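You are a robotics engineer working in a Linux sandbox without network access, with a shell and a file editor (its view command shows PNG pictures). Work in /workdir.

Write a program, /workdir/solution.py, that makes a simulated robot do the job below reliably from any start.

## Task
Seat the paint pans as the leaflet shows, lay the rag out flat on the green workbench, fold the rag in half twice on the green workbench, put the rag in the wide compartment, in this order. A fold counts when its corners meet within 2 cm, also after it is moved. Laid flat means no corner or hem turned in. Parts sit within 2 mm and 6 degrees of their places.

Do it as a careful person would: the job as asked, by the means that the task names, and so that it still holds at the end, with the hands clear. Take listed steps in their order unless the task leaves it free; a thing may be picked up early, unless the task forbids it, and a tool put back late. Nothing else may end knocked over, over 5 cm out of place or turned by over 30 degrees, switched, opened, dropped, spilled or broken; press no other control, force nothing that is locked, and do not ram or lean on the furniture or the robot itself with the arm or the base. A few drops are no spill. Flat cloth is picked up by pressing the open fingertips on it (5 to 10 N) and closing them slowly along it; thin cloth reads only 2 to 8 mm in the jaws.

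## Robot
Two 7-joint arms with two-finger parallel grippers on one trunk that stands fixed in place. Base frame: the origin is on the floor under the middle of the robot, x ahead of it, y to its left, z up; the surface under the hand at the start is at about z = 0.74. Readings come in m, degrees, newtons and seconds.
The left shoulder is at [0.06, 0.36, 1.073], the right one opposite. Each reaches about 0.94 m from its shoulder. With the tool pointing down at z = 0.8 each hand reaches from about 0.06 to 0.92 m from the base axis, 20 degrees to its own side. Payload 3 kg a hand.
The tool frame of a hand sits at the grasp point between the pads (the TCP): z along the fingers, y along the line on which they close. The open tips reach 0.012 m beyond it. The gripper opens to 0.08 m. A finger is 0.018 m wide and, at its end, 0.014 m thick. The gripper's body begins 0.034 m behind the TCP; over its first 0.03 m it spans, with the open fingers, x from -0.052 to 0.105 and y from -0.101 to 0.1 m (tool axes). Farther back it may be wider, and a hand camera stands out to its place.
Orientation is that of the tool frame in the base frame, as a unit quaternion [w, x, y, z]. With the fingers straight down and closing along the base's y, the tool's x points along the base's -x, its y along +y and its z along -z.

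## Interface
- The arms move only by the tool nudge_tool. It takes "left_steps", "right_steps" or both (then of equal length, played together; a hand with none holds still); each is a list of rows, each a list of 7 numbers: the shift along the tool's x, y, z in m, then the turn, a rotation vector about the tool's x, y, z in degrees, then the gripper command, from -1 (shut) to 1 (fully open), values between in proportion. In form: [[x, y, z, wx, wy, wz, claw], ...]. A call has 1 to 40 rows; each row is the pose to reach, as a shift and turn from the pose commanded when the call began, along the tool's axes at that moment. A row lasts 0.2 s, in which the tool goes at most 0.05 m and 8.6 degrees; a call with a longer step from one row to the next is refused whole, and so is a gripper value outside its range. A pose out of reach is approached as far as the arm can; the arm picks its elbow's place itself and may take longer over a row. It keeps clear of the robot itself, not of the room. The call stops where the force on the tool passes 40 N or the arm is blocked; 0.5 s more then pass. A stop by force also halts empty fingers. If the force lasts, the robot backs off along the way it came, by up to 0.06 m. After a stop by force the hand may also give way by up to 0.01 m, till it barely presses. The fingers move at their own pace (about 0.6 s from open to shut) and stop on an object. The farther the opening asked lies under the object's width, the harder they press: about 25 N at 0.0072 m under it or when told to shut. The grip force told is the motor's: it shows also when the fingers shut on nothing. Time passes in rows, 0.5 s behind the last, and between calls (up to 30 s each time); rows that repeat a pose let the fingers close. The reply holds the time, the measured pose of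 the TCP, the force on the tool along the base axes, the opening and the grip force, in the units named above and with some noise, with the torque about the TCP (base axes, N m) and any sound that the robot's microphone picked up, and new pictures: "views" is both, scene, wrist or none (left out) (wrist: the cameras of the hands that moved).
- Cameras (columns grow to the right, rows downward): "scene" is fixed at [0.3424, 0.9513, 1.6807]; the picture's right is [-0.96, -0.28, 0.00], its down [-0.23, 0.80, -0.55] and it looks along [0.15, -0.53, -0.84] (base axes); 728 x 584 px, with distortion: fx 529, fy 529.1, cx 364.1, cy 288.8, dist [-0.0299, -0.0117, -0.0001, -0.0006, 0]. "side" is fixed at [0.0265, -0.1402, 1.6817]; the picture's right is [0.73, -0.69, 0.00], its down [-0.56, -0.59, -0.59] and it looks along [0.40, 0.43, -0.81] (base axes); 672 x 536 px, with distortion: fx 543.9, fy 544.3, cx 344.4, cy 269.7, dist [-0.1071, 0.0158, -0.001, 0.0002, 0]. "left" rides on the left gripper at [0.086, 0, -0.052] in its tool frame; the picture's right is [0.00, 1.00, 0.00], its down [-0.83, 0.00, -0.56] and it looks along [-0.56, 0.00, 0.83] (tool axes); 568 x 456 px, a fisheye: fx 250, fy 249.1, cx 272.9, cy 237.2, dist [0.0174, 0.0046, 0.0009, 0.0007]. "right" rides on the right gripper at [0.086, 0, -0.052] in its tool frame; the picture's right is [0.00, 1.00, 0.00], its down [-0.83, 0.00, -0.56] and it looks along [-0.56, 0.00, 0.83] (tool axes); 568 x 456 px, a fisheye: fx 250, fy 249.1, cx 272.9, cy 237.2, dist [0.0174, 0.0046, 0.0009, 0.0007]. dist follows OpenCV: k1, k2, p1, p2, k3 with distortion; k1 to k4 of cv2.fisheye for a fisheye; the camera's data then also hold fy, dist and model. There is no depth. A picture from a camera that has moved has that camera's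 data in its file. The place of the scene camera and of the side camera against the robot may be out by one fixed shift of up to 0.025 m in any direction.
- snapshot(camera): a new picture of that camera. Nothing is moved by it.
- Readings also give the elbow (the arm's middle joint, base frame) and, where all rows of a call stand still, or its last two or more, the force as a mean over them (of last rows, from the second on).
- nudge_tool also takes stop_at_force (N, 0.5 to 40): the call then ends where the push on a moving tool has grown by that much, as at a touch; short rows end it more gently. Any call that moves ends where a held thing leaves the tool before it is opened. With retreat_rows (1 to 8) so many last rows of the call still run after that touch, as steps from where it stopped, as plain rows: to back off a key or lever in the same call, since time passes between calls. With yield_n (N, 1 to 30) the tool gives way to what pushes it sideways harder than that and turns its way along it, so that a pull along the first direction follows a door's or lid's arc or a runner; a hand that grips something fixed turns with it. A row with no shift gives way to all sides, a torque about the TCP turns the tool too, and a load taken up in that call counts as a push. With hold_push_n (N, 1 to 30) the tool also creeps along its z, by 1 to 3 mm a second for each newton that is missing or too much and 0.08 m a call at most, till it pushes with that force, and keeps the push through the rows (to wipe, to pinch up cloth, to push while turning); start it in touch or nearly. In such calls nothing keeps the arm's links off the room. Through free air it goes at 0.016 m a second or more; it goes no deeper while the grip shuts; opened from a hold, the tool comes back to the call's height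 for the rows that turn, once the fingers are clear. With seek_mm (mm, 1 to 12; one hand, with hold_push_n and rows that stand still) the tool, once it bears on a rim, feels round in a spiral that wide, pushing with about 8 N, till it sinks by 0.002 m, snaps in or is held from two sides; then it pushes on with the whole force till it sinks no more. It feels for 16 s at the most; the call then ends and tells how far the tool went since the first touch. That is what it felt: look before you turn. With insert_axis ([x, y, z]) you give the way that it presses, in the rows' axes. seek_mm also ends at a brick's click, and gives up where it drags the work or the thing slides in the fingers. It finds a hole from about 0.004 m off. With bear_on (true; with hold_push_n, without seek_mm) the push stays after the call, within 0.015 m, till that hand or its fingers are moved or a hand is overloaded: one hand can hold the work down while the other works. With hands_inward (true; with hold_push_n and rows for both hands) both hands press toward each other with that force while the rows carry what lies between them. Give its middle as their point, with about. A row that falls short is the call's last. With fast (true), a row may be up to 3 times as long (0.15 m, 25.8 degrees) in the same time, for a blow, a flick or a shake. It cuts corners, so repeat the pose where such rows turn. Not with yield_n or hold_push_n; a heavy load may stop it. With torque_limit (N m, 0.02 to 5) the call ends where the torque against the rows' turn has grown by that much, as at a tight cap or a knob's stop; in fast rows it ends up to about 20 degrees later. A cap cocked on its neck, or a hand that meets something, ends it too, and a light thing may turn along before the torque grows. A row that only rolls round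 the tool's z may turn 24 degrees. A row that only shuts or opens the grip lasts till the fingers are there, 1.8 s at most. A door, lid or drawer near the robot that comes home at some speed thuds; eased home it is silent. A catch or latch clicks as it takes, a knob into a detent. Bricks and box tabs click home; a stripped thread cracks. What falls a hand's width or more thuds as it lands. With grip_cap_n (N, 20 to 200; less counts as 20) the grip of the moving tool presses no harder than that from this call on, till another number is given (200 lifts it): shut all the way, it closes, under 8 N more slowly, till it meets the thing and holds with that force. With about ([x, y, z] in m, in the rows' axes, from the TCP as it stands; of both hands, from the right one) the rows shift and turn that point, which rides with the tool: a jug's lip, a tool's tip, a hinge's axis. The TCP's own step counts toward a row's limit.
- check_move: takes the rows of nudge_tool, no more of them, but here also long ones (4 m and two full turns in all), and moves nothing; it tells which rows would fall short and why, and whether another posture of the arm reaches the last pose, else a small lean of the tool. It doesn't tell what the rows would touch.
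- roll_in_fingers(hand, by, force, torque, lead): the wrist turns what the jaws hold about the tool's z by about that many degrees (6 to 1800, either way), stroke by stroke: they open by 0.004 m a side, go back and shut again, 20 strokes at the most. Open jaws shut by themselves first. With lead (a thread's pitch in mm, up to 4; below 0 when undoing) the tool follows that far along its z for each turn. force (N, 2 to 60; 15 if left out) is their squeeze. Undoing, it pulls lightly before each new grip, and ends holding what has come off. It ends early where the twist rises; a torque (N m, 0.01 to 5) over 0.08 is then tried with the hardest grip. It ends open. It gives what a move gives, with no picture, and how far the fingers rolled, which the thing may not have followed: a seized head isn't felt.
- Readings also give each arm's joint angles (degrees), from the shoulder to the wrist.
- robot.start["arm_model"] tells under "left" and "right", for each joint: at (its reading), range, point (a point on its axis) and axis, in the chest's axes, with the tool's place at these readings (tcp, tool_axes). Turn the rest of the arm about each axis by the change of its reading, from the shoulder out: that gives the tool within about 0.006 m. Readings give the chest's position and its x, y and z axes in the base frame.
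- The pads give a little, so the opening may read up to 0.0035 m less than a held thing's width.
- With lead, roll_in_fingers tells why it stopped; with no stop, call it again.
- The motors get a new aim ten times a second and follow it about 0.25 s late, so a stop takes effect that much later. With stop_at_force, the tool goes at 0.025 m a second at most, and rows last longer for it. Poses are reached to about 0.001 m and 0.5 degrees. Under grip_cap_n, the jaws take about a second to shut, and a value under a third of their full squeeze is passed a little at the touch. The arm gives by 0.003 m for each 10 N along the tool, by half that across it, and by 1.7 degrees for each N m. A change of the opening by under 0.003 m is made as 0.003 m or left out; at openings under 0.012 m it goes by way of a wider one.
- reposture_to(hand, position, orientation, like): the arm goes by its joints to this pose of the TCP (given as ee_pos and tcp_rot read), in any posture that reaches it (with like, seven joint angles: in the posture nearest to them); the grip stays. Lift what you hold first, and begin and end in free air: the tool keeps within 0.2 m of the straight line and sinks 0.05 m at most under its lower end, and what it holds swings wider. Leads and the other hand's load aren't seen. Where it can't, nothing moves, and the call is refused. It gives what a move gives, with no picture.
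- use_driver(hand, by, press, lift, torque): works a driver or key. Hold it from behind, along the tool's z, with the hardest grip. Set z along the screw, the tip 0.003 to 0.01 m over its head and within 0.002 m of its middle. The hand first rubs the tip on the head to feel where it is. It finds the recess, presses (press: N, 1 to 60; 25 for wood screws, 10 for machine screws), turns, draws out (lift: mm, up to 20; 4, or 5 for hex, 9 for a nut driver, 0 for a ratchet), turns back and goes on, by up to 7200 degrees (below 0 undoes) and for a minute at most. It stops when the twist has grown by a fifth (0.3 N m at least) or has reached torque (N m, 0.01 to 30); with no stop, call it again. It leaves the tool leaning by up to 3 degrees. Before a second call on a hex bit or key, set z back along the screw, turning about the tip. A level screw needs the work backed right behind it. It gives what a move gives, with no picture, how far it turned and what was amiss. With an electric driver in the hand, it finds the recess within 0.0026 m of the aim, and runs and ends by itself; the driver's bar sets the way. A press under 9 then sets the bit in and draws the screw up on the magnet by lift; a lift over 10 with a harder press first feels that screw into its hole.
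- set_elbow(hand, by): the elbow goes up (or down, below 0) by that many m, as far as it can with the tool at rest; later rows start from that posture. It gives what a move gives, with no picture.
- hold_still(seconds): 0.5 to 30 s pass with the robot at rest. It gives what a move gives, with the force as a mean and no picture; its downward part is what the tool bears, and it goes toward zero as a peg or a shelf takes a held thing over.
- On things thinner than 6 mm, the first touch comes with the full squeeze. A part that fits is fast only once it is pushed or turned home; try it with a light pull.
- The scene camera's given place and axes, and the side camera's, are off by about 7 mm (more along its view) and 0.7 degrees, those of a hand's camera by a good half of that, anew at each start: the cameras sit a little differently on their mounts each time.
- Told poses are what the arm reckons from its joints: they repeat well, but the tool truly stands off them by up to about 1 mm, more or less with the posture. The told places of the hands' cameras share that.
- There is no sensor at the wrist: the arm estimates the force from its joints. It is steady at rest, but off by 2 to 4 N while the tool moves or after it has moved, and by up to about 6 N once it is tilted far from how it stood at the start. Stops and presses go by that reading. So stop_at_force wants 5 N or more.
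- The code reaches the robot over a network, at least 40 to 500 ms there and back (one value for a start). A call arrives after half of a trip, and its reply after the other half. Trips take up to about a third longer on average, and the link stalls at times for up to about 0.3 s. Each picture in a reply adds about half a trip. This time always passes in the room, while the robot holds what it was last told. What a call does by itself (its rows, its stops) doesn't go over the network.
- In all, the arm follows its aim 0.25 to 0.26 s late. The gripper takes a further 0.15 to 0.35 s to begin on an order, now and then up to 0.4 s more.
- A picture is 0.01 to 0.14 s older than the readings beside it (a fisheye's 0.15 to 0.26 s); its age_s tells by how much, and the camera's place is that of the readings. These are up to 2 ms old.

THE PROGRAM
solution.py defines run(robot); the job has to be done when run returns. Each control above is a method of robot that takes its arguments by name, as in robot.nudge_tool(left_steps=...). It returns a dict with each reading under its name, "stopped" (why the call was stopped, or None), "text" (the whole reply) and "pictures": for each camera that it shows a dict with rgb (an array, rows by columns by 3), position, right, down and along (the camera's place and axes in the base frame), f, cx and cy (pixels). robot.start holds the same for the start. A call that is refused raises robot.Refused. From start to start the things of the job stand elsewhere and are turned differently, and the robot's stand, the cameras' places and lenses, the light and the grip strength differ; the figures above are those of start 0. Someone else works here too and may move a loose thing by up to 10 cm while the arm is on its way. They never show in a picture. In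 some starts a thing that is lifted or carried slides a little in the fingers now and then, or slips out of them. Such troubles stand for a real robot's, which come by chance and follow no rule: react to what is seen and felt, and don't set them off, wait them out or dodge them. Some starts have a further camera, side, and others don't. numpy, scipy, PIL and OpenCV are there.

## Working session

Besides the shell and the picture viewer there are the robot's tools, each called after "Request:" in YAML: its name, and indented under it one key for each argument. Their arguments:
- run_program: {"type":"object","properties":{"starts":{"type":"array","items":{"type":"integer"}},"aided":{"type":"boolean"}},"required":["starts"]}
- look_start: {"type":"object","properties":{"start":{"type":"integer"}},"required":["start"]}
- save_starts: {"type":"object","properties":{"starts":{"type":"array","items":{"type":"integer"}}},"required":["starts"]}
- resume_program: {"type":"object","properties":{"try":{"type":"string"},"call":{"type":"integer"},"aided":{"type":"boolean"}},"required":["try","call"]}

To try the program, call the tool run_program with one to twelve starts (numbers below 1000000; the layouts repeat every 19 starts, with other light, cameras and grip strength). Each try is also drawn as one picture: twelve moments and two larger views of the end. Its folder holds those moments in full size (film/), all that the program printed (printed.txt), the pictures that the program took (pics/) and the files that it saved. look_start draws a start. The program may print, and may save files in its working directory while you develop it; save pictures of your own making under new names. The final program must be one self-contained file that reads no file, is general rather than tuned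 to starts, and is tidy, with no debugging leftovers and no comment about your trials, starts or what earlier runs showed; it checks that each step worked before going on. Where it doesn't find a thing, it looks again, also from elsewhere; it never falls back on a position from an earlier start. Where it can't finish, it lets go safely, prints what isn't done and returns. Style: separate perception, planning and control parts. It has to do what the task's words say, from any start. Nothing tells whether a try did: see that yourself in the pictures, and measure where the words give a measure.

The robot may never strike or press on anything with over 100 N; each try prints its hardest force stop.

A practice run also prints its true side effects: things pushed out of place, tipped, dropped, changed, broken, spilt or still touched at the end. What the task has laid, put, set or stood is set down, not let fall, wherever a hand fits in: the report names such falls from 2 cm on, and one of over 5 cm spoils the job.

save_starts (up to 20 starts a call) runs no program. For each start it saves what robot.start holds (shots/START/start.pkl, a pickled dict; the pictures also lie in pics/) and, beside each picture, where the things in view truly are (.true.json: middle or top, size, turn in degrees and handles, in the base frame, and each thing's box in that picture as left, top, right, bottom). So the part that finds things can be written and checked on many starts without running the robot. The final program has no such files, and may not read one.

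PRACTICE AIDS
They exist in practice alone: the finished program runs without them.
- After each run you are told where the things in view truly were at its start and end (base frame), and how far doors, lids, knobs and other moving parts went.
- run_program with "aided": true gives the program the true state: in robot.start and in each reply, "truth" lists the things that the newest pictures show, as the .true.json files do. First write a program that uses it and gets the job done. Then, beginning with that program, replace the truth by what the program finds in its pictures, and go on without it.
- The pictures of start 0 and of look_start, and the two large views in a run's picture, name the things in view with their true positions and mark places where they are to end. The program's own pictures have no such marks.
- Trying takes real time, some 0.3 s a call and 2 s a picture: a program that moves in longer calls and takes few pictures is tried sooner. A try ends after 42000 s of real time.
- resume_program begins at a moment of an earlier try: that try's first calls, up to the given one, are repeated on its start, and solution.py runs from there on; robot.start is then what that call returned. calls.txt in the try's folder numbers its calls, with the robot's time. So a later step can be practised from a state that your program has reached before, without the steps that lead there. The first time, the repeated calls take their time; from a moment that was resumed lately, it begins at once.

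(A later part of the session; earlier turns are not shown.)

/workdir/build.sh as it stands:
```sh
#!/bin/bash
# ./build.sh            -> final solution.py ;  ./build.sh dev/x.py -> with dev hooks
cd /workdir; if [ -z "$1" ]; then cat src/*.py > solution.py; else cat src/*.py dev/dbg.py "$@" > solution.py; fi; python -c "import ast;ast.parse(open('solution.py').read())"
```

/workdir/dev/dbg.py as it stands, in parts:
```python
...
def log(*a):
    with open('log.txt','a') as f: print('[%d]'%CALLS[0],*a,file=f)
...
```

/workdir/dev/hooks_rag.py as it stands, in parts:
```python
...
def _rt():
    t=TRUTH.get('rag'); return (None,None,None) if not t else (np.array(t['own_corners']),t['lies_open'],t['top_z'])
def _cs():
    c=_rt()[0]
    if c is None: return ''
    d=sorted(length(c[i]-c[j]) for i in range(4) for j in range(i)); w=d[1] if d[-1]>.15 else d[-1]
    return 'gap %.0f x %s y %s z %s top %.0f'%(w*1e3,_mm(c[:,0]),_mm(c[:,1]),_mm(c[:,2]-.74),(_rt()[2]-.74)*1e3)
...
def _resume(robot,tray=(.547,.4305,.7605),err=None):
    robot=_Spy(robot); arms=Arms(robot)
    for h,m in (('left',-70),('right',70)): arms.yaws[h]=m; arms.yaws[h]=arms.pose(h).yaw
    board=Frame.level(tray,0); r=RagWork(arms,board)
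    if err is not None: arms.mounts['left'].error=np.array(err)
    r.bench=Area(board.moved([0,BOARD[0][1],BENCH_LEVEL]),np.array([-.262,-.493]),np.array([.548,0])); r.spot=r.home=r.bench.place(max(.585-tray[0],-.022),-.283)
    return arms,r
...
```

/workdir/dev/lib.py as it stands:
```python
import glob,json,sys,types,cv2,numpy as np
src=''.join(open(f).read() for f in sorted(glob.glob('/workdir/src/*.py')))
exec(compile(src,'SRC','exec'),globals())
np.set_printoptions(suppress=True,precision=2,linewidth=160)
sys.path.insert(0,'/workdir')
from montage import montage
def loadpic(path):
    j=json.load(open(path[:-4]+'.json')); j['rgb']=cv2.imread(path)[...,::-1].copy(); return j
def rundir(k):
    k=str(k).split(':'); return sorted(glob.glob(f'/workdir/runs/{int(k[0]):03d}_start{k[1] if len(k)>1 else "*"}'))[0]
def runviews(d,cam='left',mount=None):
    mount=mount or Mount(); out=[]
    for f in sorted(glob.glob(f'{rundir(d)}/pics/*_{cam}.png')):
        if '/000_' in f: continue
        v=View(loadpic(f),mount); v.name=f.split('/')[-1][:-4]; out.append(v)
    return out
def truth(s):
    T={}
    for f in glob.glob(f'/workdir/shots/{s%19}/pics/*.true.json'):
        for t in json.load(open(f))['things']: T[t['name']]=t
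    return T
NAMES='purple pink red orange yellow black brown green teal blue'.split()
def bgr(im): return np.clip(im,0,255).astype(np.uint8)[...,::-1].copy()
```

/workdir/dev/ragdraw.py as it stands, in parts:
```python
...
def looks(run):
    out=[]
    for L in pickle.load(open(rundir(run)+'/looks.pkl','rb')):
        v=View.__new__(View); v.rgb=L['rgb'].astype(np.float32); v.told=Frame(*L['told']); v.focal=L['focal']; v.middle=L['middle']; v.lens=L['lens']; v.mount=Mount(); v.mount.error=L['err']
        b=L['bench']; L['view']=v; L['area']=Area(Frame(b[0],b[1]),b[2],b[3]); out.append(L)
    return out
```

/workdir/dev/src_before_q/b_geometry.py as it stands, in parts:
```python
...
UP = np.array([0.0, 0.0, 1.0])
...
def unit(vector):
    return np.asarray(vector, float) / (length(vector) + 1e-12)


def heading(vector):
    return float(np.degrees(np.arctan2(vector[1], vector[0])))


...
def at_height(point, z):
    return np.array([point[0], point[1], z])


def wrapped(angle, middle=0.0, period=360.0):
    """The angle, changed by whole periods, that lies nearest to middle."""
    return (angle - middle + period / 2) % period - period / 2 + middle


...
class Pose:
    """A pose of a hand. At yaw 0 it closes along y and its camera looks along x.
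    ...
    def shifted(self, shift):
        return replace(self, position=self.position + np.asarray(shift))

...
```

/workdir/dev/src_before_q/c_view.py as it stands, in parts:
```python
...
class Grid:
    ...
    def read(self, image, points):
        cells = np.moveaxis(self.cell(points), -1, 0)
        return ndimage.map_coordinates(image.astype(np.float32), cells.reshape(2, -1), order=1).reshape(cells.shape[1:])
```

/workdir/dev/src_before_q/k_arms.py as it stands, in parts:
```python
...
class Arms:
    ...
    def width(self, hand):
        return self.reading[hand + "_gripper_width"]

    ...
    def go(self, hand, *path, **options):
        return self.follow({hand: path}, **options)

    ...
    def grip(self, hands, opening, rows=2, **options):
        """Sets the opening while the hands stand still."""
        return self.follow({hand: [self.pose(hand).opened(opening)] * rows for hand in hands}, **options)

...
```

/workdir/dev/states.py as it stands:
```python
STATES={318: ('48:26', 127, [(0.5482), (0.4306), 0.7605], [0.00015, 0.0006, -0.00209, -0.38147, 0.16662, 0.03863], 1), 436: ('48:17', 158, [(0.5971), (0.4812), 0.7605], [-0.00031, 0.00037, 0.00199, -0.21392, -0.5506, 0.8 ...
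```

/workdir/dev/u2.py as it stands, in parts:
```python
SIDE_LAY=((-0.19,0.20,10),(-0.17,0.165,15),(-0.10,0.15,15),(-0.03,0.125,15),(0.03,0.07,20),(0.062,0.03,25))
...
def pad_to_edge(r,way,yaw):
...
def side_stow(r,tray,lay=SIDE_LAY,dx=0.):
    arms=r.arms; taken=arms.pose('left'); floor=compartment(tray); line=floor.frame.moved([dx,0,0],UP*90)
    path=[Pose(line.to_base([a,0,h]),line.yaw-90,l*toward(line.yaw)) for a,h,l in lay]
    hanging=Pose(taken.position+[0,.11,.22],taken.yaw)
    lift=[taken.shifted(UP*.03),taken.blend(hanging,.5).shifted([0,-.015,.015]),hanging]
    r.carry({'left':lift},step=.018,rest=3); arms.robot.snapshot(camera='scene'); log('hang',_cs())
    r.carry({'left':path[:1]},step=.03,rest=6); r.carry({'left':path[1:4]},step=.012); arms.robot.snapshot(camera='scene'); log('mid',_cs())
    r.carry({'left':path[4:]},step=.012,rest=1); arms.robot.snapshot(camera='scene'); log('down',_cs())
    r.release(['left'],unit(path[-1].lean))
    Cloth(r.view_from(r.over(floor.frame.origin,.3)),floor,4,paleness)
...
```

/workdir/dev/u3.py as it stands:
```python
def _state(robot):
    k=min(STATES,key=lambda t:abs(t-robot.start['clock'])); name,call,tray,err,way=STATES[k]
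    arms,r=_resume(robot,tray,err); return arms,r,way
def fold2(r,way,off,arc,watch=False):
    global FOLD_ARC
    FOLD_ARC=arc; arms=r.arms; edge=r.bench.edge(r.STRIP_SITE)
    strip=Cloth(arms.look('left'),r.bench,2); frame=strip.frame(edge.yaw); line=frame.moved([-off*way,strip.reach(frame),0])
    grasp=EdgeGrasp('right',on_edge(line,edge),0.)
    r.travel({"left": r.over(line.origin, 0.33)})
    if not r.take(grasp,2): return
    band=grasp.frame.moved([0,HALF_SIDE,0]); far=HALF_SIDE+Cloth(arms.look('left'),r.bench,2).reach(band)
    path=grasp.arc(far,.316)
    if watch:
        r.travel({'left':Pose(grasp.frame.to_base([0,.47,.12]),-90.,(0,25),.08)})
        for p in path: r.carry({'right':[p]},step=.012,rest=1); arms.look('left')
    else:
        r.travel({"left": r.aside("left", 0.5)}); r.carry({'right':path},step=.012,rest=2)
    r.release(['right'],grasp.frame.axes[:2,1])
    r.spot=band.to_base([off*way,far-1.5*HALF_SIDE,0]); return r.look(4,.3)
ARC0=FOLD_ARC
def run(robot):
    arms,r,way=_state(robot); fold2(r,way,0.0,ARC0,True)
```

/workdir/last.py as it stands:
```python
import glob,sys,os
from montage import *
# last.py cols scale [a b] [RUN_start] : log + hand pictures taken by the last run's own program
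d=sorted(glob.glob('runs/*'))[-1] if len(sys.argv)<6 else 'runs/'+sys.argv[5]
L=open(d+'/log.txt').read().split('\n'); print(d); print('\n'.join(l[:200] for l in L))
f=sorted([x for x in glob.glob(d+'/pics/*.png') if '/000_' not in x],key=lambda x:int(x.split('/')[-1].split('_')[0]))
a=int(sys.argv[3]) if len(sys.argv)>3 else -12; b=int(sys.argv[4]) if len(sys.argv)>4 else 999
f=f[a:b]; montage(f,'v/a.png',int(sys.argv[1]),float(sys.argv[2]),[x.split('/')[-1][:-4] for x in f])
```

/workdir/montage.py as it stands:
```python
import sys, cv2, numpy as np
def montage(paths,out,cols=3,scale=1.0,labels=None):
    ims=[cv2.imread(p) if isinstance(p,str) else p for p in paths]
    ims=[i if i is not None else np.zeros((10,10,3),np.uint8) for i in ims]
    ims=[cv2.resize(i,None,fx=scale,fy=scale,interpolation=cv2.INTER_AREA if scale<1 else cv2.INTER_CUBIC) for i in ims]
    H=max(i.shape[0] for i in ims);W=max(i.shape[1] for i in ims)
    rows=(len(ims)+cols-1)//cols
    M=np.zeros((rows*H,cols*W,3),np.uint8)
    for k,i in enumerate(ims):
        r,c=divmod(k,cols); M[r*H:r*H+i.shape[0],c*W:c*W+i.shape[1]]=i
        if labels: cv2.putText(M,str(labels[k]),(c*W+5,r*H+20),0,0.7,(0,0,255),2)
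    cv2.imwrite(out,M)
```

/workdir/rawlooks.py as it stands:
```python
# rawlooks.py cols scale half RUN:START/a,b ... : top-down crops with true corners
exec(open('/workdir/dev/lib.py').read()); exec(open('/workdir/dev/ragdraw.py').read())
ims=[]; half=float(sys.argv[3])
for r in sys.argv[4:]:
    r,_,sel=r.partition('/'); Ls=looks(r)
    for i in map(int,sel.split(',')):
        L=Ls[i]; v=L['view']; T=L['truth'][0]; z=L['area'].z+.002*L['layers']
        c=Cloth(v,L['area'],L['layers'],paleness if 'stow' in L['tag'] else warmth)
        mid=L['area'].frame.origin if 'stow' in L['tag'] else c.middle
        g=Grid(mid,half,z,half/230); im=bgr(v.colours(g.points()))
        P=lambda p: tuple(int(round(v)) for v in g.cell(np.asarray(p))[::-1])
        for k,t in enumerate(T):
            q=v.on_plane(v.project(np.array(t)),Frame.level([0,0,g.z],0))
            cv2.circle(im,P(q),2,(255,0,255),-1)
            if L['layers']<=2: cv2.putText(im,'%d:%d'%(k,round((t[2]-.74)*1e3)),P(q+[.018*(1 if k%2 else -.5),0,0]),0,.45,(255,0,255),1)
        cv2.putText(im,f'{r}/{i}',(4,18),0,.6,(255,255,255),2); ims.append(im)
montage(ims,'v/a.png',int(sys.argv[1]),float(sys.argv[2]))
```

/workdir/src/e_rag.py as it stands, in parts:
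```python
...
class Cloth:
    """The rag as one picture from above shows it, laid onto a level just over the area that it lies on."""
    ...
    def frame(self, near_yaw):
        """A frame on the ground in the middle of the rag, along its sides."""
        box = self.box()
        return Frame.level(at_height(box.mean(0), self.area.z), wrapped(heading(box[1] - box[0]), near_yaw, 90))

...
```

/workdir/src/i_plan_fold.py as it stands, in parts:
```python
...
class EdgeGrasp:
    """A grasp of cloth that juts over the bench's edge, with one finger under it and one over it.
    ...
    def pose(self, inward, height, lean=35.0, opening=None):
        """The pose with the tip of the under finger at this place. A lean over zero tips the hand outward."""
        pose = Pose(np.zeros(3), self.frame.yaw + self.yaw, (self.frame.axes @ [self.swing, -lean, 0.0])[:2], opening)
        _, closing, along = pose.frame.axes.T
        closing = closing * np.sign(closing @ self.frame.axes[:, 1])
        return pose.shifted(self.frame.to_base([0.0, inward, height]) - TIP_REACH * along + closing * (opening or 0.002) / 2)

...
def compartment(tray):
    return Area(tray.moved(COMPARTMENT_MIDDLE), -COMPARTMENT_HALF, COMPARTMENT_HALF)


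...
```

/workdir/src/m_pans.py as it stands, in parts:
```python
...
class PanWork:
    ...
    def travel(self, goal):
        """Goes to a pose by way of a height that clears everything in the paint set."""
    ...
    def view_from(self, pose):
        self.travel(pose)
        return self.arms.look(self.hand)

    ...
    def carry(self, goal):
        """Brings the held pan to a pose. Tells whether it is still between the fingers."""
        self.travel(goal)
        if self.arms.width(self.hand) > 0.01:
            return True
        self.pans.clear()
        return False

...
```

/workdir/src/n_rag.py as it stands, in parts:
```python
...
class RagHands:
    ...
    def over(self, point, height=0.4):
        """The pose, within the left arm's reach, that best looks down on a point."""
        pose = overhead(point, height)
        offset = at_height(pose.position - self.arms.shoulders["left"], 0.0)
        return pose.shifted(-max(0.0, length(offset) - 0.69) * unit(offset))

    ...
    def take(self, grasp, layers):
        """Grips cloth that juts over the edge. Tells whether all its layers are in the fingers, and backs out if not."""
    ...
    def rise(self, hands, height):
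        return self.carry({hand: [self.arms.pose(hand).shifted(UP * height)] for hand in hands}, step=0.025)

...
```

View /workdir/v/a.png

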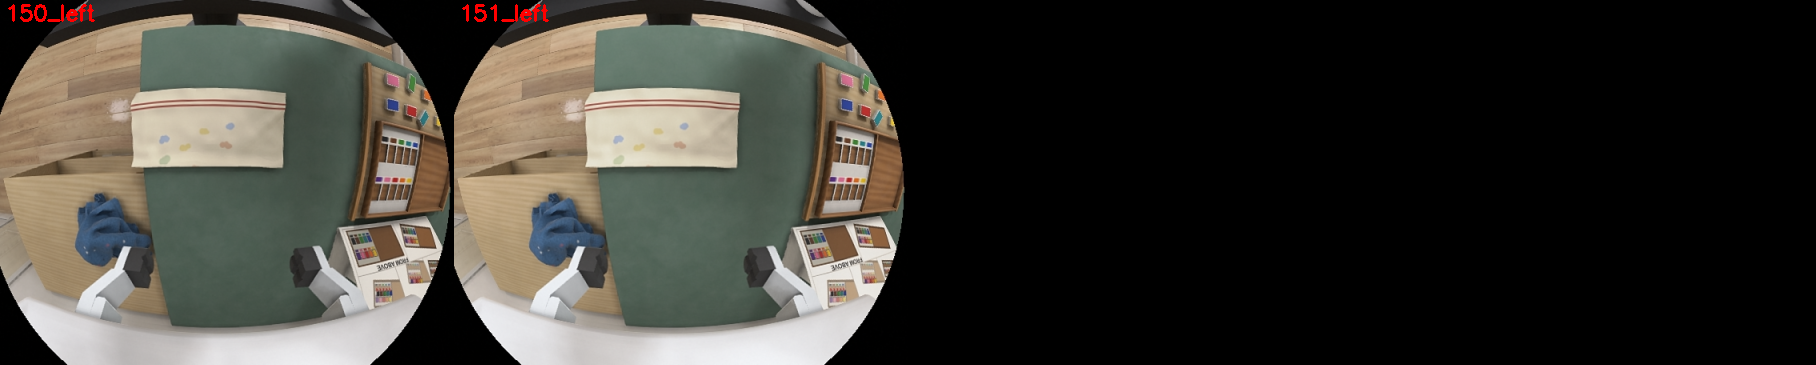

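```bash
cd /workdir && cat > /tmp/a.py <<'EOF'
exec(open('/workdir/dev/lib.py').read()); exec(open('/workdir/dev/ragdraw.py').read())
out={}
for r,i in (('48:32',7),('48:17',10),('48:8',7),('48:3',4),('48:5',6),('48:26',8),('48:9',12),('48:14',12)):
    L=looks(r)[i]; o=L['bench'][0]
    out[int(r[3:])]=(L['call'],[round(float(o[0]),4),round(float(o[1])+.1325,4),.7605],np.round(L['err'],5).tolist(),1 if L['truth'][0][:,0].mean()<o[0]-.07 else -1)
open('dev/states.py','w').write('STATES='+repr(out)+'''
def _state(robot,k):
    call,tray,err,way=STATES[k]; arms,r=_resume(robot,tray,err); return arms,r,way
''')
print({k:(v[0],v[3]) for k,v in out.items()})
EOF
python /tmp/a.py
python - <<'EOF'
s=open('/workdir/dev/u3.py').read()
s=s[s.index('def fold2'):s.index('def run')]
open('/workdir/dev/u3.py','w').write(s)
EOF
cat > go.sh <<'EOF'
#!/bin/bash
# go.sh "files" 'body of run'
cd /workdir; printf 'def run(robot):\n    %s\n' "$2" > /tmp/run.py; ./build.sh dev/hooks_rag.py dev/states.py $1 /tmp/run.py
EOF
chmod +x go.sh; ./go.sh dev/u3.py 'arms,r,way=_state(robot,32); fold2(r,way,0.0,ARC0,True)'
```

```text
{32: (118, 1), 17: (158, -1), 8: (112, 1), 3: (69, 1), 5: (92, 1), 26: (127, 1), 9: (188, -1), 14: (202, -1)}
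```

Request:
resume_program:
  try: "048_start32"
  call: 118
  aided: true

```text
start 32: the program ran to its end; ended at 358 s after 24 calls; force stops 0; side effects: none; picture: runs/052_start32/film.png
truly, at the start (base frame, m): yellow paint pan middle [0.358, 0.68, 0.756], turned 1.0 degrees; orange paint pan middle [0.295, 0.598, 0.756], turned 3.0 degrees; red paint pan middle [0.358, 0.516, 0.756], turned 0.0 degrees; pink paint pan middle [0.295, 0.434, 0.756], turned 2.0 degrees; purple paint pan middle [0.293, 0.816, 0.756], turned 74.0 degrees; blue paint pan middle [0.358, 0.434, 0.756], turned 3.0 degrees; teal paint pan middle [0.365, 0.582, 0.756], turned 50.0 degrees; green paint pan middle [0.281, 0.516, 0.756], turned 76.0 degrees; brown paint pan middle [0.249, 0.643, 0.747], turned -179.0 degrees; black paint pan middle [0.358, 0.762, 0.756], turned -2.0 degrees; rag middle [0.483, 0.084, 0.768], its own corners [[0.53, 0.105, 0.743], [0.457, 0.174, 0.741], [0.527, 0.156, 0.792], [0.473, -0.025, 0.741]], 20% lying open; green workbench top [0.657, 0.568, 0.74], turned 90.0 degrees; wide compartment top [0.527, 0.692, 0.755], turned 90.0 degrees; blue t-shirt middle [0.715, -0.279, 0.735], its own corners (two of the hem, then the upper outer ends) [[0.72, -0.198, 0.702], [0.738, -0.274, 0.701], [0.617, -0.295, 0.701], [0.788, -0.218, 0.703]], the middle of its top edge [0.663, -0.37, 0.702], 17% lying open
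truly, at the end (base frame, m): yellow paint pan middle [0.358, 0.68, 0.756], turned 1.0 degrees; orange paint pan middle [0.295, 0.598, 0.756], turned 3.0 degrees; red paint pan middle [0.358, 0.516, 0.756], turned 0.0 degrees; pink paint pan middle [0.295, 0.434, 0.756], turned 2.0 degrees; purple paint pan middle [0.293, 0.816, 0.756], turned 74.0 degrees; blue paint pan middle [0.358, 0.434, 0.756], turned 3.0 degrees; teal paint pan middle [0.365, 0.582, 0.756], turned 50.0 degrees; green paint pan middle [0.281, 0.516, 0.756], turned 76.0 degrees; brown paint pan middle [0.249, 0.643, 0.747], turned -179.0 degrees; black paint pan middle [0.358, 0.762, 0.756], turned -2.0 degrees; rag middle [0.452, 0.064, 0.744], its own corners [[0.388, 0.131, 0.75], [0.378, 0.142, 0.741], [0.374, 0.141, 0.742], [0.385, 0.134, 0.758]], 27% lying open; green workbench top [0.657, 0.568, 0.74], turned 90.0 degrees; wide compartment top [0.527, 0.692, 0.755], turned 90.0 degrees; blue t-shirt middle [0.715, -0.279, 0.735], its own corners (two of the hem, then the upper outer ends) [[0.72, -0.198, 0.702], [0.738, -0.274, 0.701], [0.617, -0.295, 0.701], [0.788, -0.218, 0.703]], the middle of its top edge [0.663, -0.37, 0.702], 17% lying open
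```

```bash
cd /workdir && python last.py 4 0.8 -7
```

```text
runs/052_start32
[6]   take True right [ 451 -144] yaw -0.6 w 10.9
[7]   arc far 132 span 316 gap 4 x [389 379 375 386] y [-184  132  132 -182] z [ 1  1  2 -1] top 34
[22]    SHORT right hand out of reach, approached as far as the arm can: row 1 (row 1: the arm would meet the other arm; short by 0.023 m and 0.0 degrees)
[24] look 0 L4 size 0.25 [155 155 154 155]  gap 21 x [388 378 374 385] y [131 142 141 134] z [10  1  2 18] top 19 t 358
```

View /workdir/v/a.png

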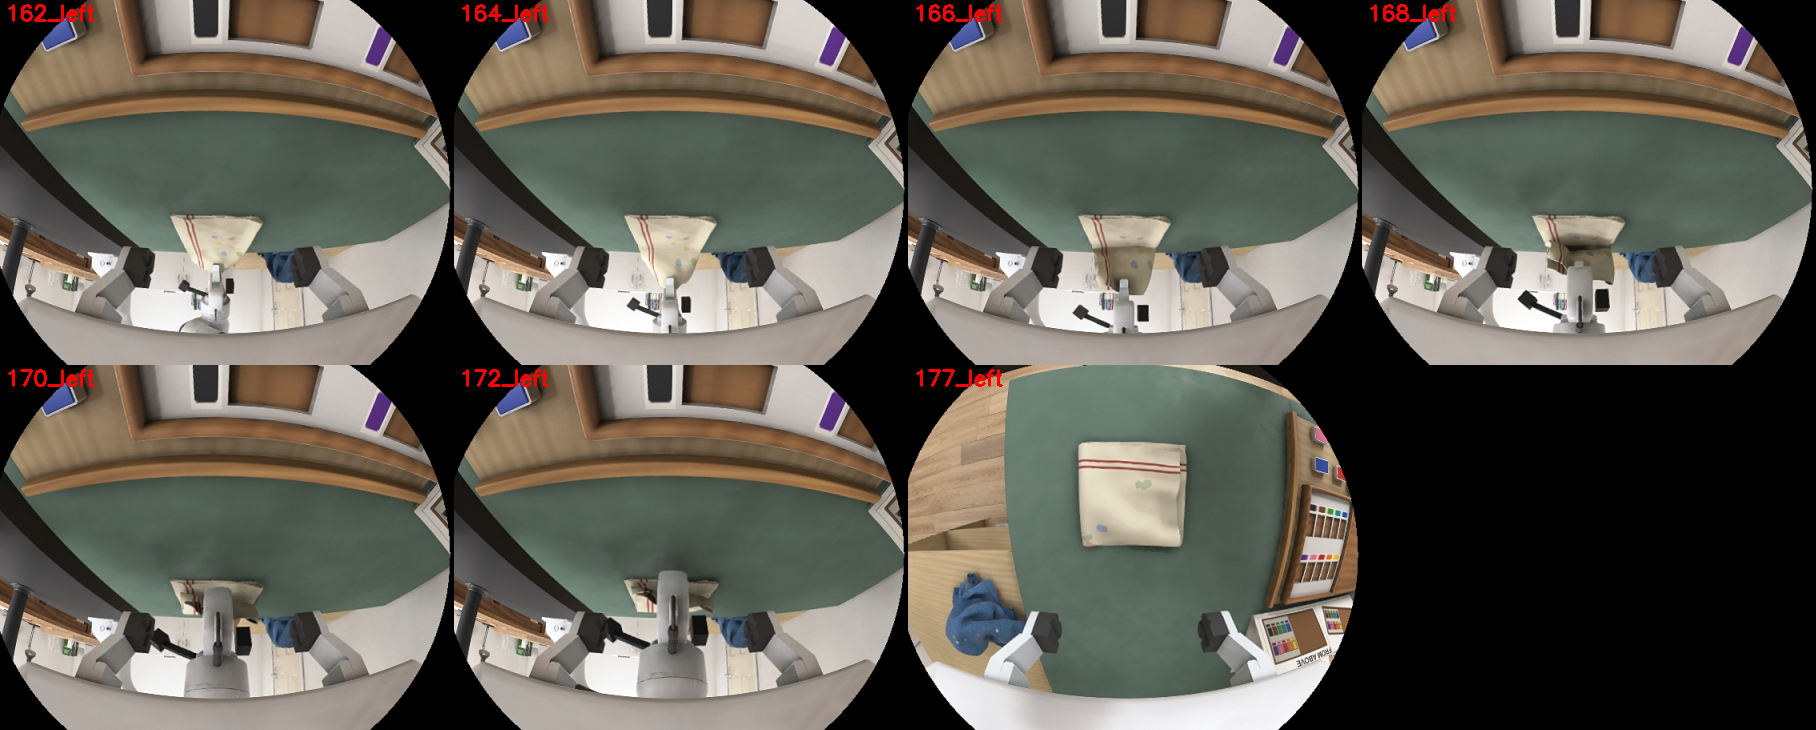

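```bash
cd /workdir && python - <<'EOF'
s=open('/workdir/dev/u2.py').read()
s=s[:s.index('def run')]
s=s.replace("r.carry({'left':lift},step=.018,rest=3); arms.robot.snapshot(camera='scene'); log('hang',_cs())","r.carry({'left':lift},step=.018,rest=3); arms.robot.snapshot(camera='scene'); log('hang w %.1f'%(arms.width('left')*1e3),_cs())")
s+='''
def tamp(r,point,outward,z,op=.03):
    arms=r.arms; p=Pose(at_height(point,z+.012+.009),wrapped(heading(outward),arms.pose('left').yaw,90),opening=op); back=at_height(-.02*outward,0)
    r.travel({'left':p.shifted(back+UP*.05)})
    arms.go('left',p.shifted(back+UP*.012),p,step=.01)
    arms.grip(['left'],None,rows=6,hold_push_n=6); r.rise(['left'],.06)
def carry_test(r,way,off,yaw=180.,lay=SIDE_LAY):
    global OFF
    OFF=off; fr=pad_to_edge(r,way,yaw)
    if fr is not None and r.take(EdgeGrasp('left',fr,0.,-10.),3.5):
        side_stow(r,r.board,lay,dx=OFF*way); c=_rt()[0].mean(0); floor=compartment(r.board); out=unit((c-floor.frame.origin)[:2])
        tamp(r,c[:2]-.014*out,out,floor.z,0.); Cloth(r.view_from(r.over(floor.frame.origin,.3)),floor,4,paleness)
'''
open('/workdir/dev/u2.py','w').write(s)
EOF
./go.sh dev/u2.py 'arms,r,way=_state(robot,32); r.spot=np.array([.452,.064,.74]); carry_test(r,way,0.)'; tail -1 runs/052_start32/calls.txt
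```

```text
142 358.0 s snapshot
```

Request:
resume_program:
  try: "052_start32"
  call: 142
  aided: true

```text
start 32: the program ran to its end; ended at 432 s after 33 calls; force stops 0; side effects: none; picture: runs/053_start32/film.png
truly, at the start (base frame, m): yellow paint pan middle [0.358, 0.68, 0.756], turned 1.0 degrees; orange paint pan middle [0.295, 0.598, 0.756], turned 3.0 degrees; red paint pan middle [0.358, 0.516, 0.756], turned 0.0 degrees; pink paint pan middle [0.295, 0.434, 0.756], turned 2.0 degrees; purple paint pan middle [0.293, 0.816, 0.756], turned 74.0 degrees; blue paint pan middle [0.358, 0.434, 0.756], turned 3.0 degrees; teal paint pan middle [0.365, 0.582, 0.756], turned 50.0 degrees; green paint pan middle [0.281, 0.516, 0.756], turned 76.0 degrees; brown paint pan middle [0.249, 0.643, 0.747], turned -179.0 degrees; black paint pan middle [0.358, 0.762, 0.756], turned -2.0 degrees; rag middle [0.483, 0.084, 0.768], its own corners [[0.53, 0.105, 0.743], [0.457, 0.174, 0.741], [0.527, 0.156, 0.792], [0.473, -0.025, 0.741]], 20% lying open; green workbench top [0.657, 0.568, 0.74], turned 90.0 degrees; wide compartment top [0.527, 0.692, 0.755], turned 90.0 degrees; blue t-shirt middle [0.715, -0.279, 0.735], its own corners (two of the hem, then the upper outer ends) [[0.72, -0.198, 0.702], [0.738, -0.274, 0.701], [0.617, -0.295, 0.701], [0.788, -0.218, 0.703]], the middle of its top edge [0.663, -0.37, 0.702], 17% lying open
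truly, at the end (base frame, m): yellow paint pan middle [0.358, 0.68, 0.756], turned 1.0 degrees; orange paint pan middle [0.295, 0.598, 0.756], turned 3.0 degrees; red paint pan middle [0.358, 0.516, 0.756], turned 0.0 degrees; pink paint pan middle [0.295, 0.434, 0.756], turned 2.0 degrees; purple paint pan middle [0.293, 0.816, 0.756], turned 74.0 degrees; blue paint pan middle [0.358, 0.434, 0.756], turned 3.0 degrees; teal paint pan middle [0.365, 0.582, 0.756], turned 50.0 degrees; green paint pan middle [0.281, 0.516, 0.756], turned 76.0 degrees; brown paint pan middle [0.249, 0.643, 0.747], turned -179.0 degrees; black paint pan middle [0.358, 0.762, 0.756], turned -2.0 degrees; rag middle [0.527, 0.724, 0.762], its own corners [[0.601, 0.773, 0.756], [0.52, 0.745, 0.76], [0.635, 0.772, 0.756], [0.601, 0.775, 0.757]], 27% lying open; green workbench top [0.657, 0.568, 0.74], turned 90.0 degrees; wide compartment top [0.527, 0.692, 0.755], turned 90.0 degrees; sketch box middle [0.527, 0.598, 0.761], turned -90.0 degrees; paint leaflet middle [0.777, 0.536, 0.873], turned -89.0 degrees; paint board middle [0.465, 0.598, 0.75], turned -90.0 degrees
```

```bash
cd /workdir && python last.py 4 0.8 -7
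```

```text
runs/053_start32
[2] look 0 L4 size 0.25 [155 156 156 155]  gap 21 x [388 378 374 385] y [131 142 141 134] z [10  1  2 18] top 19 t 360
[2] pad length 157
[3]   slide [454  63] [349 -93] -180
[12] look 1 L4 size 0.20 [156 124 153 125] cut gap 25 x [415 425 428 417] y [-162 -169 -170 -166] z [ 9 -7 -3 16] top 16 t 386
[16]   take True left [ 348 -144] yaw 0.0 w 6.5
[18] hang w 5.3 gap 108 x [416 345 404 414] y [-21 -92 -90 -32] z [230 191 233 229] top 254
[21] mid gap 111 x [569 526 604 569] y [711 613 684 701] z [117 102 136 121] top 159
[23] down gap 110 x [594 520 607 589] y [773 703 766 770] z [23 22 44 28] top 66
[27] == stowed 2 L4 size 0.24 [142 151 123 162] cut gap 115 x [601 521 633 595] y [773 745 772 772] z [16 20 16 17] top 50 
[31]   LOST [0.0]
[33] == stowed 3 L4 size 0.24 [142 151 119 170] cut gap 118 x [601 520 635 601] y [773 745 772 775] z [16 20 16 17] top 50 
```

View /workdir/v/a.png

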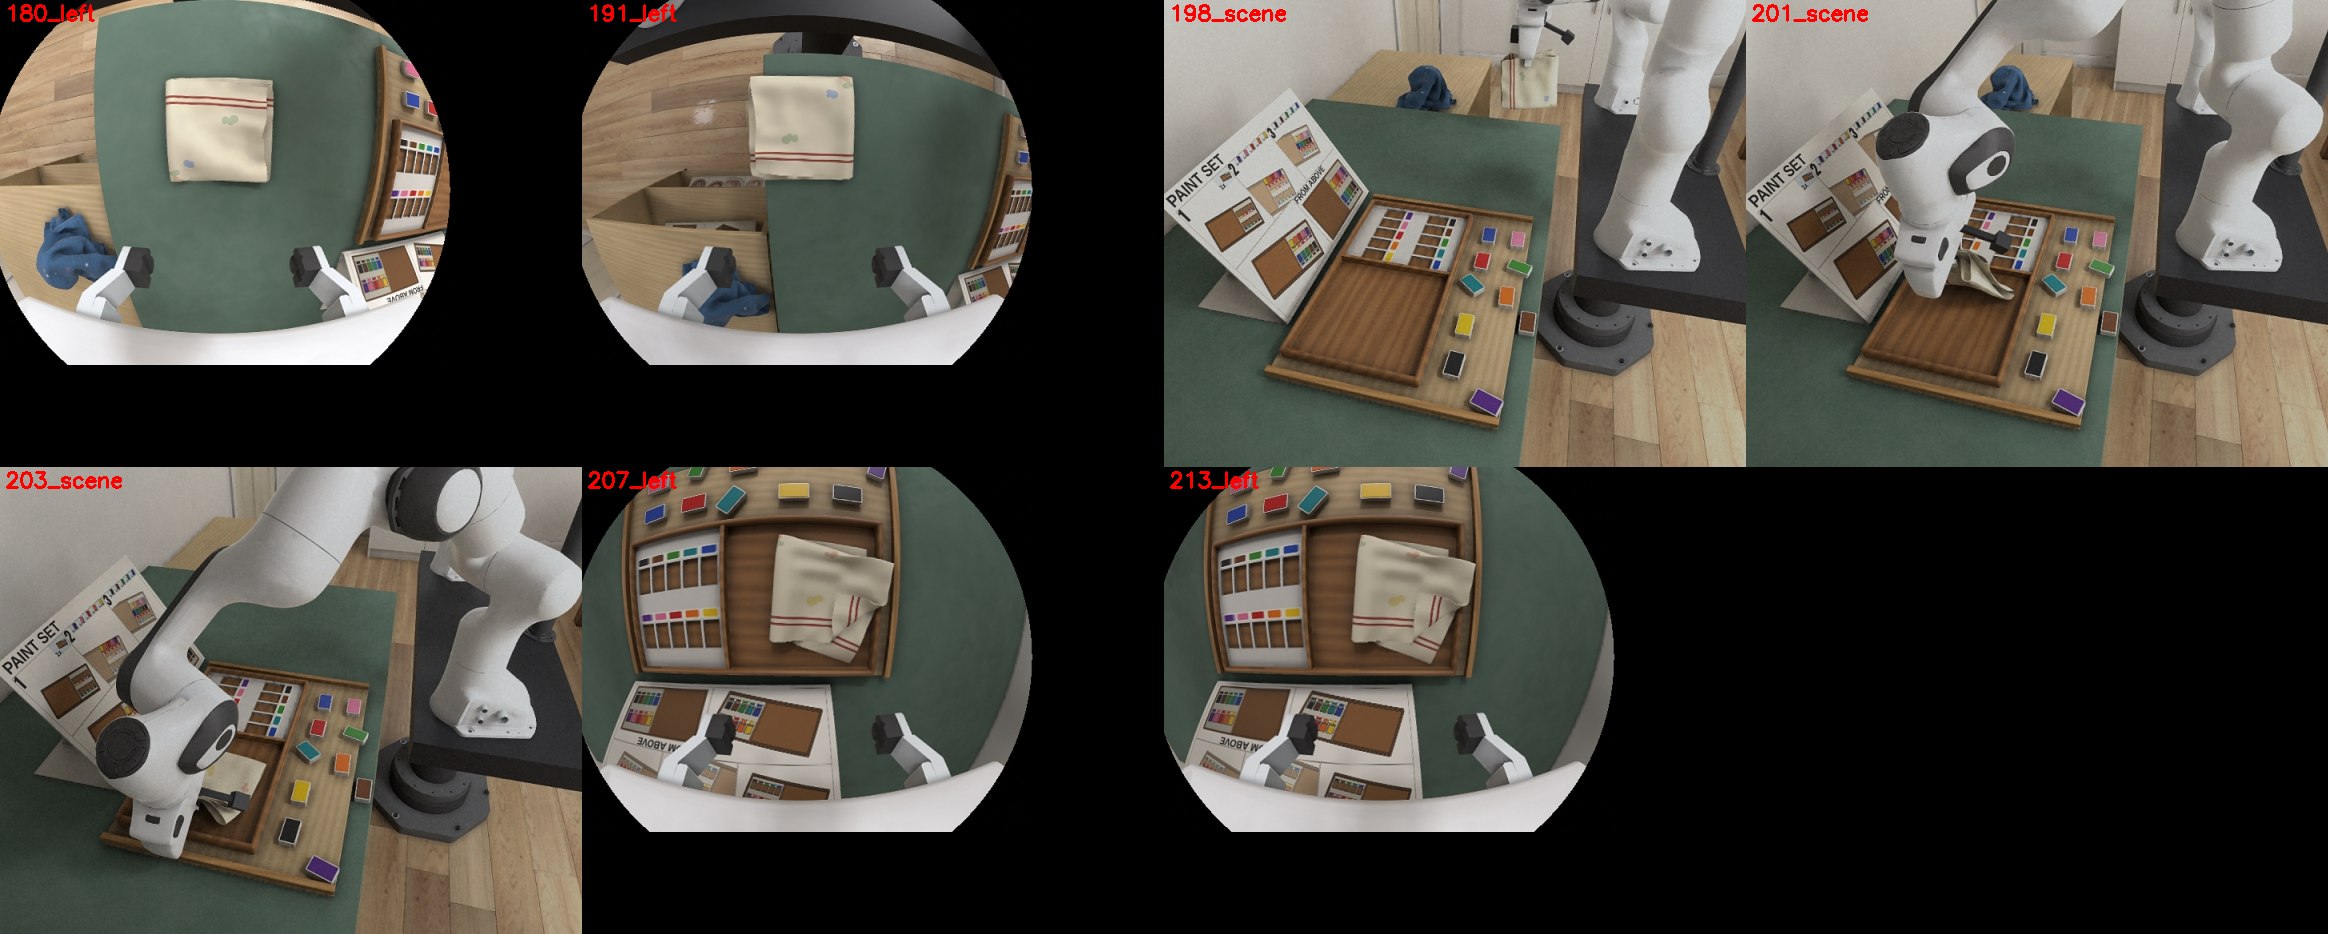

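```bash
cd /workdir && cat >> dev/u3.py <<'EOF'
LOW=((0.04,0.025,30),(0.15,0.045,10),(0.3,0.055,-15),(0.6,0.055,-25),(0.85,0.04,-25),(1.0,0.016,-25))
EOF
cat > res.sh <<'EOF'
#!/bin/bash
# res.sh N : logs and last looks of the N latest runs
cd /workdir; args=""
for d in $(ls -d runs/* | tail -$1); do echo $d; grep -v "changed by as much" $d/log.txt | cut -c1-150; k=$(basename $d); args="$args $((10#${k%%_*})):${k##*start}/-1"; done
python rawlooks.py 5 0.75 ${2:-.11} $args
EOF
chmod +x res.sh; ./go.sh dev/u3.py 'arms,r,way=_state(robot,32); fold2(r,way,0.029,LOW)'
```

```text
(no output)
```

Request:
resume_program:
  try: "048_start32"
  call: 118
  aided: true

```text
start 32: the program ran to its end; ended at 351 s after 13 calls; force stops 0; side effects: none; picture: runs/054_start32/film.png
truly, at the start (base frame, m): yellow paint pan middle [0.358, 0.68, 0.756], turned 1.0 degrees; orange paint pan middle [0.295, 0.598, 0.756], turned 3.0 degrees; red paint pan middle [0.358, 0.516, 0.756], turned 0.0 degrees; pink paint pan middle [0.295, 0.434, 0.756], turned 2.0 degrees; purple paint pan middle [0.293, 0.816, 0.756], turned 74.0 degrees; blue paint pan middle [0.358, 0.434, 0.756], turned 3.0 degrees; teal paint pan middle [0.365, 0.582, 0.756], turned 50.0 degrees; green paint pan middle [0.281, 0.516, 0.756], turned 76.0 degrees; brown paint pan middle [0.249, 0.643, 0.747], turned -179.0 degrees; black paint pan middle [0.358, 0.762, 0.756], turned -2.0 degrees; rag middle [0.483, 0.084, 0.768], its own corners [[0.53, 0.105, 0.743], [0.457, 0.174, 0.741], [0.527, 0.156, 0.792], [0.473, -0.025, 0.741]], 20% lying open; green workbench top [0.657, 0.568, 0.74], turned 90.0 degrees; wide compartment top [0.527, 0.692, 0.755], turned 90.0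 degrees; blue t-shirt middle [0.715, -0.279, 0.735], its own corners (two of the hem, then the upper outer ends) [[0.72, -0.198, 0.702], [0.738, -0.274, 0.701], [0.617, -0.295, 0.701], [0.788, -0.218, 0.703]], the middle of its top edge [0.663, -0.37, 0.702], 17% lying open
truly, at the end (base frame, m): yellow paint pan middle [0.358, 0.68, 0.756], turned 1.0 degrees; orange paint pan middle [0.295, 0.598, 0.756], turned 3.0 degrees; red paint pan middle [0.358, 0.516, 0.756], turned 0.0 degrees; pink paint pan middle [0.295, 0.434, 0.756], turned 2.0 degrees; purple paint pan middle [0.293, 0.816, 0.756], turned 74.0 degrees; blue paint pan middle [0.358, 0.434, 0.756], turned 3.0 degrees; teal paint pan middle [0.365, 0.582, 0.756], turned 50.0 degrees; green paint pan middle [0.281, 0.516, 0.756], turned 76.0 degrees; brown paint pan middle [0.249, 0.643, 0.747], turned -179.0 degrees; black paint pan middle [0.358, 0.762, 0.756], turned -2.0 degrees; rag middle [0.446, 0.087, 0.745], its own corners [[0.386, 0.163, 0.757], [0.379, 0.169, 0.741], [0.375, 0.171, 0.743], [0.383, 0.161, 0.758]], 27% lying open; green workbench top [0.657, 0.568, 0.74], turned 90.0 degrees; wide compartment top [0.527, 0.692, 0.755], turned 90.0 degrees; blue t-shirt middle [0.715, -0.279, 0.735], its own corners (two of the hem, then the upper outer ends) [[0.72, -0.198, 0.702], [0.738, -0.274, 0.701], [0.617, -0.295, 0.701], [0.788, -0.218, 0.703]], the middle of its top edge [0.663, -0.37, 0.702], 17% lying open
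```

```bash
cd /workdir && ./go.sh dev/u3.py 'arms,r,way=_state(robot,32); fold2(r,way,0.014,LOW)'
```

```text
(no output)
```

Request:
resume_program:
  try: "048_start32"
  call: 118
  aided: true

```text
start 32: the program ran to its end; ended at 351 s after 13 calls; force stops 0; side effects: none; picture: runs/055_start32/film.png
truly, at the start (base frame, m): yellow paint pan middle [0.358, 0.68, 0.756], turned 1.0 degrees; orange paint pan middle [0.295, 0.598, 0.756], turned 3.0 degrees; red paint pan middle [0.358, 0.516, 0.756], turned 0.0 degrees; pink paint pan middle [0.295, 0.434, 0.756], turned 2.0 degrees; purple paint pan middle [0.293, 0.816, 0.756], turned 74.0 degrees; blue paint pan middle [0.358, 0.434, 0.756], turned 3.0 degrees; teal paint pan middle [0.365, 0.582, 0.756], turned 50.0 degrees; green paint pan middle [0.281, 0.516, 0.756], turned 76.0 degrees; brown paint pan middle [0.249, 0.643, 0.747], turned -179.0 degrees; black paint pan middle [0.358, 0.762, 0.756], turned -2.0 degrees; rag middle [0.483, 0.084, 0.768], its own corners [[0.53, 0.105, 0.743], [0.457, 0.174, 0.741], [0.527, 0.156, 0.792], [0.473, -0.025, 0.741]], 20% lying open; green workbench top [0.657, 0.568, 0.74], turned 90.0 degrees; wide compartment top [0.527, 0.692, 0.755], turned 90.0 degrees; blue t-shirt middle [0.715, -0.279, 0.735], its own corners (two of the hem, then the upper outer ends) [[0.72, -0.198, 0.702], [0.738, -0.274, 0.701], [0.617, -0.295, 0.701], [0.788, -0.218, 0.703]], the middle of its top edge [0.663, -0.37, 0.702], 17% lying open
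truly, at the end (base frame, m): yellow paint pan middle [0.358, 0.68, 0.756], turned 1.0 degrees; orange paint pan middle [0.295, 0.598, 0.756], turned 3.0 degrees; red paint pan middle [0.358, 0.516, 0.756], turned 0.0 degrees; pink paint pan middle [0.295, 0.434, 0.756], turned 2.0 degrees; purple paint pan middle [0.293, 0.816, 0.756], turned 74.0 degrees; blue paint pan middle [0.358, 0.434, 0.756], turned 3.0 degrees; teal paint pan middle [0.365, 0.582, 0.756], turned 50.0 degrees; green paint pan middle [0.281, 0.516, 0.756], turned 76.0 degrees; brown paint pan middle [0.249, 0.643, 0.747], turned -179.0 degrees; black paint pan middle [0.358, 0.762, 0.756], turned -2.0 degrees; rag middle [0.452, 0.085, 0.744], its own corners [[0.388, 0.159, 0.756], [0.38, 0.16, 0.741], [0.377, 0.161, 0.743], [0.384, 0.156, 0.757]], 27% lying open; green workbench top [0.657, 0.568, 0.74], turned 90.0 degrees; wide compartment top [0.527, 0.692, 0.755], turned 90.0 degrees; blue t-shirt middle [0.715, -0.279, 0.735], its own corners (two of the hem, then the upper outer ends) [[0.72, -0.198, 0.702], [0.738, -0.274, 0.701], [0.617, -0.295, 0.701], [0.788, -0.218, 0.703]], the middle of its top edge [0.663, -0.37, 0.702], 17% lying open
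```

```bash
cd /workdir && ./go.sh dev/u3.py 'arms,r,way=_state(robot,32); fold2(r,way,0.014,ARC0)'
```

```text
(no output)
```

Request:
resume_program:
  try: "048_start32"
  call: 118
  aided: true

```text
start 32: the program ran to its end; ended at 351 s after 13 calls; force stops 0; side effects: none; picture: runs/056_start32/film.png
truly, at the start (base frame, m): yellow paint pan middle [0.358, 0.68, 0.756], turned 1.0 degrees; orange paint pan middle [0.295, 0.598, 0.756], turned 3.0 degrees; red paint pan middle [0.358, 0.516, 0.756], turned 0.0 degrees; pink paint pan middle [0.295, 0.434, 0.756], turned 2.0 degrees; purple paint pan middle [0.293, 0.816, 0.756], turned 74.0 degrees; blue paint pan middle [0.358, 0.434, 0.756], turned 3.0 degrees; teal paint pan middle [0.365, 0.582, 0.756], turned 50.0 degrees; green paint pan middle [0.281, 0.516, 0.756], turned 76.0 degrees; brown paint pan middle [0.249, 0.643, 0.747], turned -179.0 degrees; black paint pan middle [0.358, 0.762, 0.756], turned -2.0 degrees; rag middle [0.483, 0.084, 0.768], its own corners [[0.53, 0.105, 0.743], [0.457, 0.174, 0.741], [0.527, 0.156, 0.792], [0.473, -0.025, 0.741]], 20% lying open; green workbench top [0.657, 0.568, 0.74], turned 90.0 degrees; wide compartment top [0.527, 0.692, 0.755], turned 90.0 degrees; blue t-shirt middle [0.715, -0.279, 0.735], its own corners (two of the hem, then the upper outer ends) [[0.72, -0.198, 0.702], [0.738, -0.274, 0.701], [0.617, -0.295, 0.701], [0.788, -0.218, 0.703]], the middle of its top edge [0.663, -0.37, 0.702], 17% lying open
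truly, at the end (base frame, m): yellow paint pan middle [0.358, 0.68, 0.756], turned 1.0 degrees; orange paint pan middle [0.295, 0.598, 0.756], turned 3.0 degrees; red paint pan middle [0.358, 0.516, 0.756], turned 0.0 degrees; pink paint pan middle [0.295, 0.434, 0.756], turned 2.0 degrees; purple paint pan middle [0.293, 0.816, 0.756], turned 74.0 degrees; blue paint pan middle [0.358, 0.434, 0.756], turned 3.0 degrees; teal paint pan middle [0.365, 0.582, 0.756], turned 50.0 degrees; green paint pan middle [0.281, 0.516, 0.756], turned 76.0 degrees; brown paint pan middle [0.249, 0.643, 0.747], turned -179.0 degrees; black paint pan middle [0.358, 0.762, 0.756], turned -2.0 degrees; rag middle [0.452, 0.082, 0.744], its own corners [[0.386, 0.154, 0.757], [0.38, 0.158, 0.741], [0.377, 0.16, 0.743], [0.382, 0.152, 0.757]], 27% lying open; green workbench top [0.657, 0.568, 0.74], turned 90.0 degrees; wide compartment top [0.527, 0.692, 0.755], turned 90.0 degrees; blue t-shirt middle [0.715, -0.279, 0.735], its own corners (two of the hem, then the upper outer ends) [[0.72, -0.198, 0.702], [0.738, -0.274, 0.701], [0.617, -0.295, 0.701], [0.788, -0.218, 0.703]], the middle of its top edge [0.663, -0.37, 0.702], 17% lying open
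```

```bash
cd /workdir && ./res.sh 3
```

```text
runs/054_start32
[6]   take True right [ 422 -144] yaw -0.6 w 2.7
[7]   arc far 142 span 316 gap 5 x [385 378 374 381] y [-171  140  142 -170] z [20  1  2 17] top 27
[13] look 0 L4 size 0.25 [154 158 157 155]  gap 20 x [386 379 375 383] y [163 169 171 161] z [17  1  3 18] top 35 t 350
runs/055_start32
[6]   take True right [ 437 -144] yaw -0.6 w 2.7
[7]   arc far 141 span 316 gap 4 x [385 380 376 383] y [-175  141  142 -172] z [6 1 2 5] top 26
[13] look 0 L4 size 0.25 [156 158 155 154]  gap 17 x [388 380 377 384] y [159 160 161 156] z [16  1  3 17] top 18 t 350
runs/056_start32
[6]   take True right [ 437 -144] yaw -0.6 w 2.7
[7]   arc far 140 span 316 gap 5 x [385 380 376 383] y [-176  139  141 -174] z [7 1 2 6] top 26
[13] look 0 L4 size 0.24 [154 157 154 153]  gap 18 x [386 380 377 382] y [154 158 160 152] z [17  1  3 17] top 17 t 351
```

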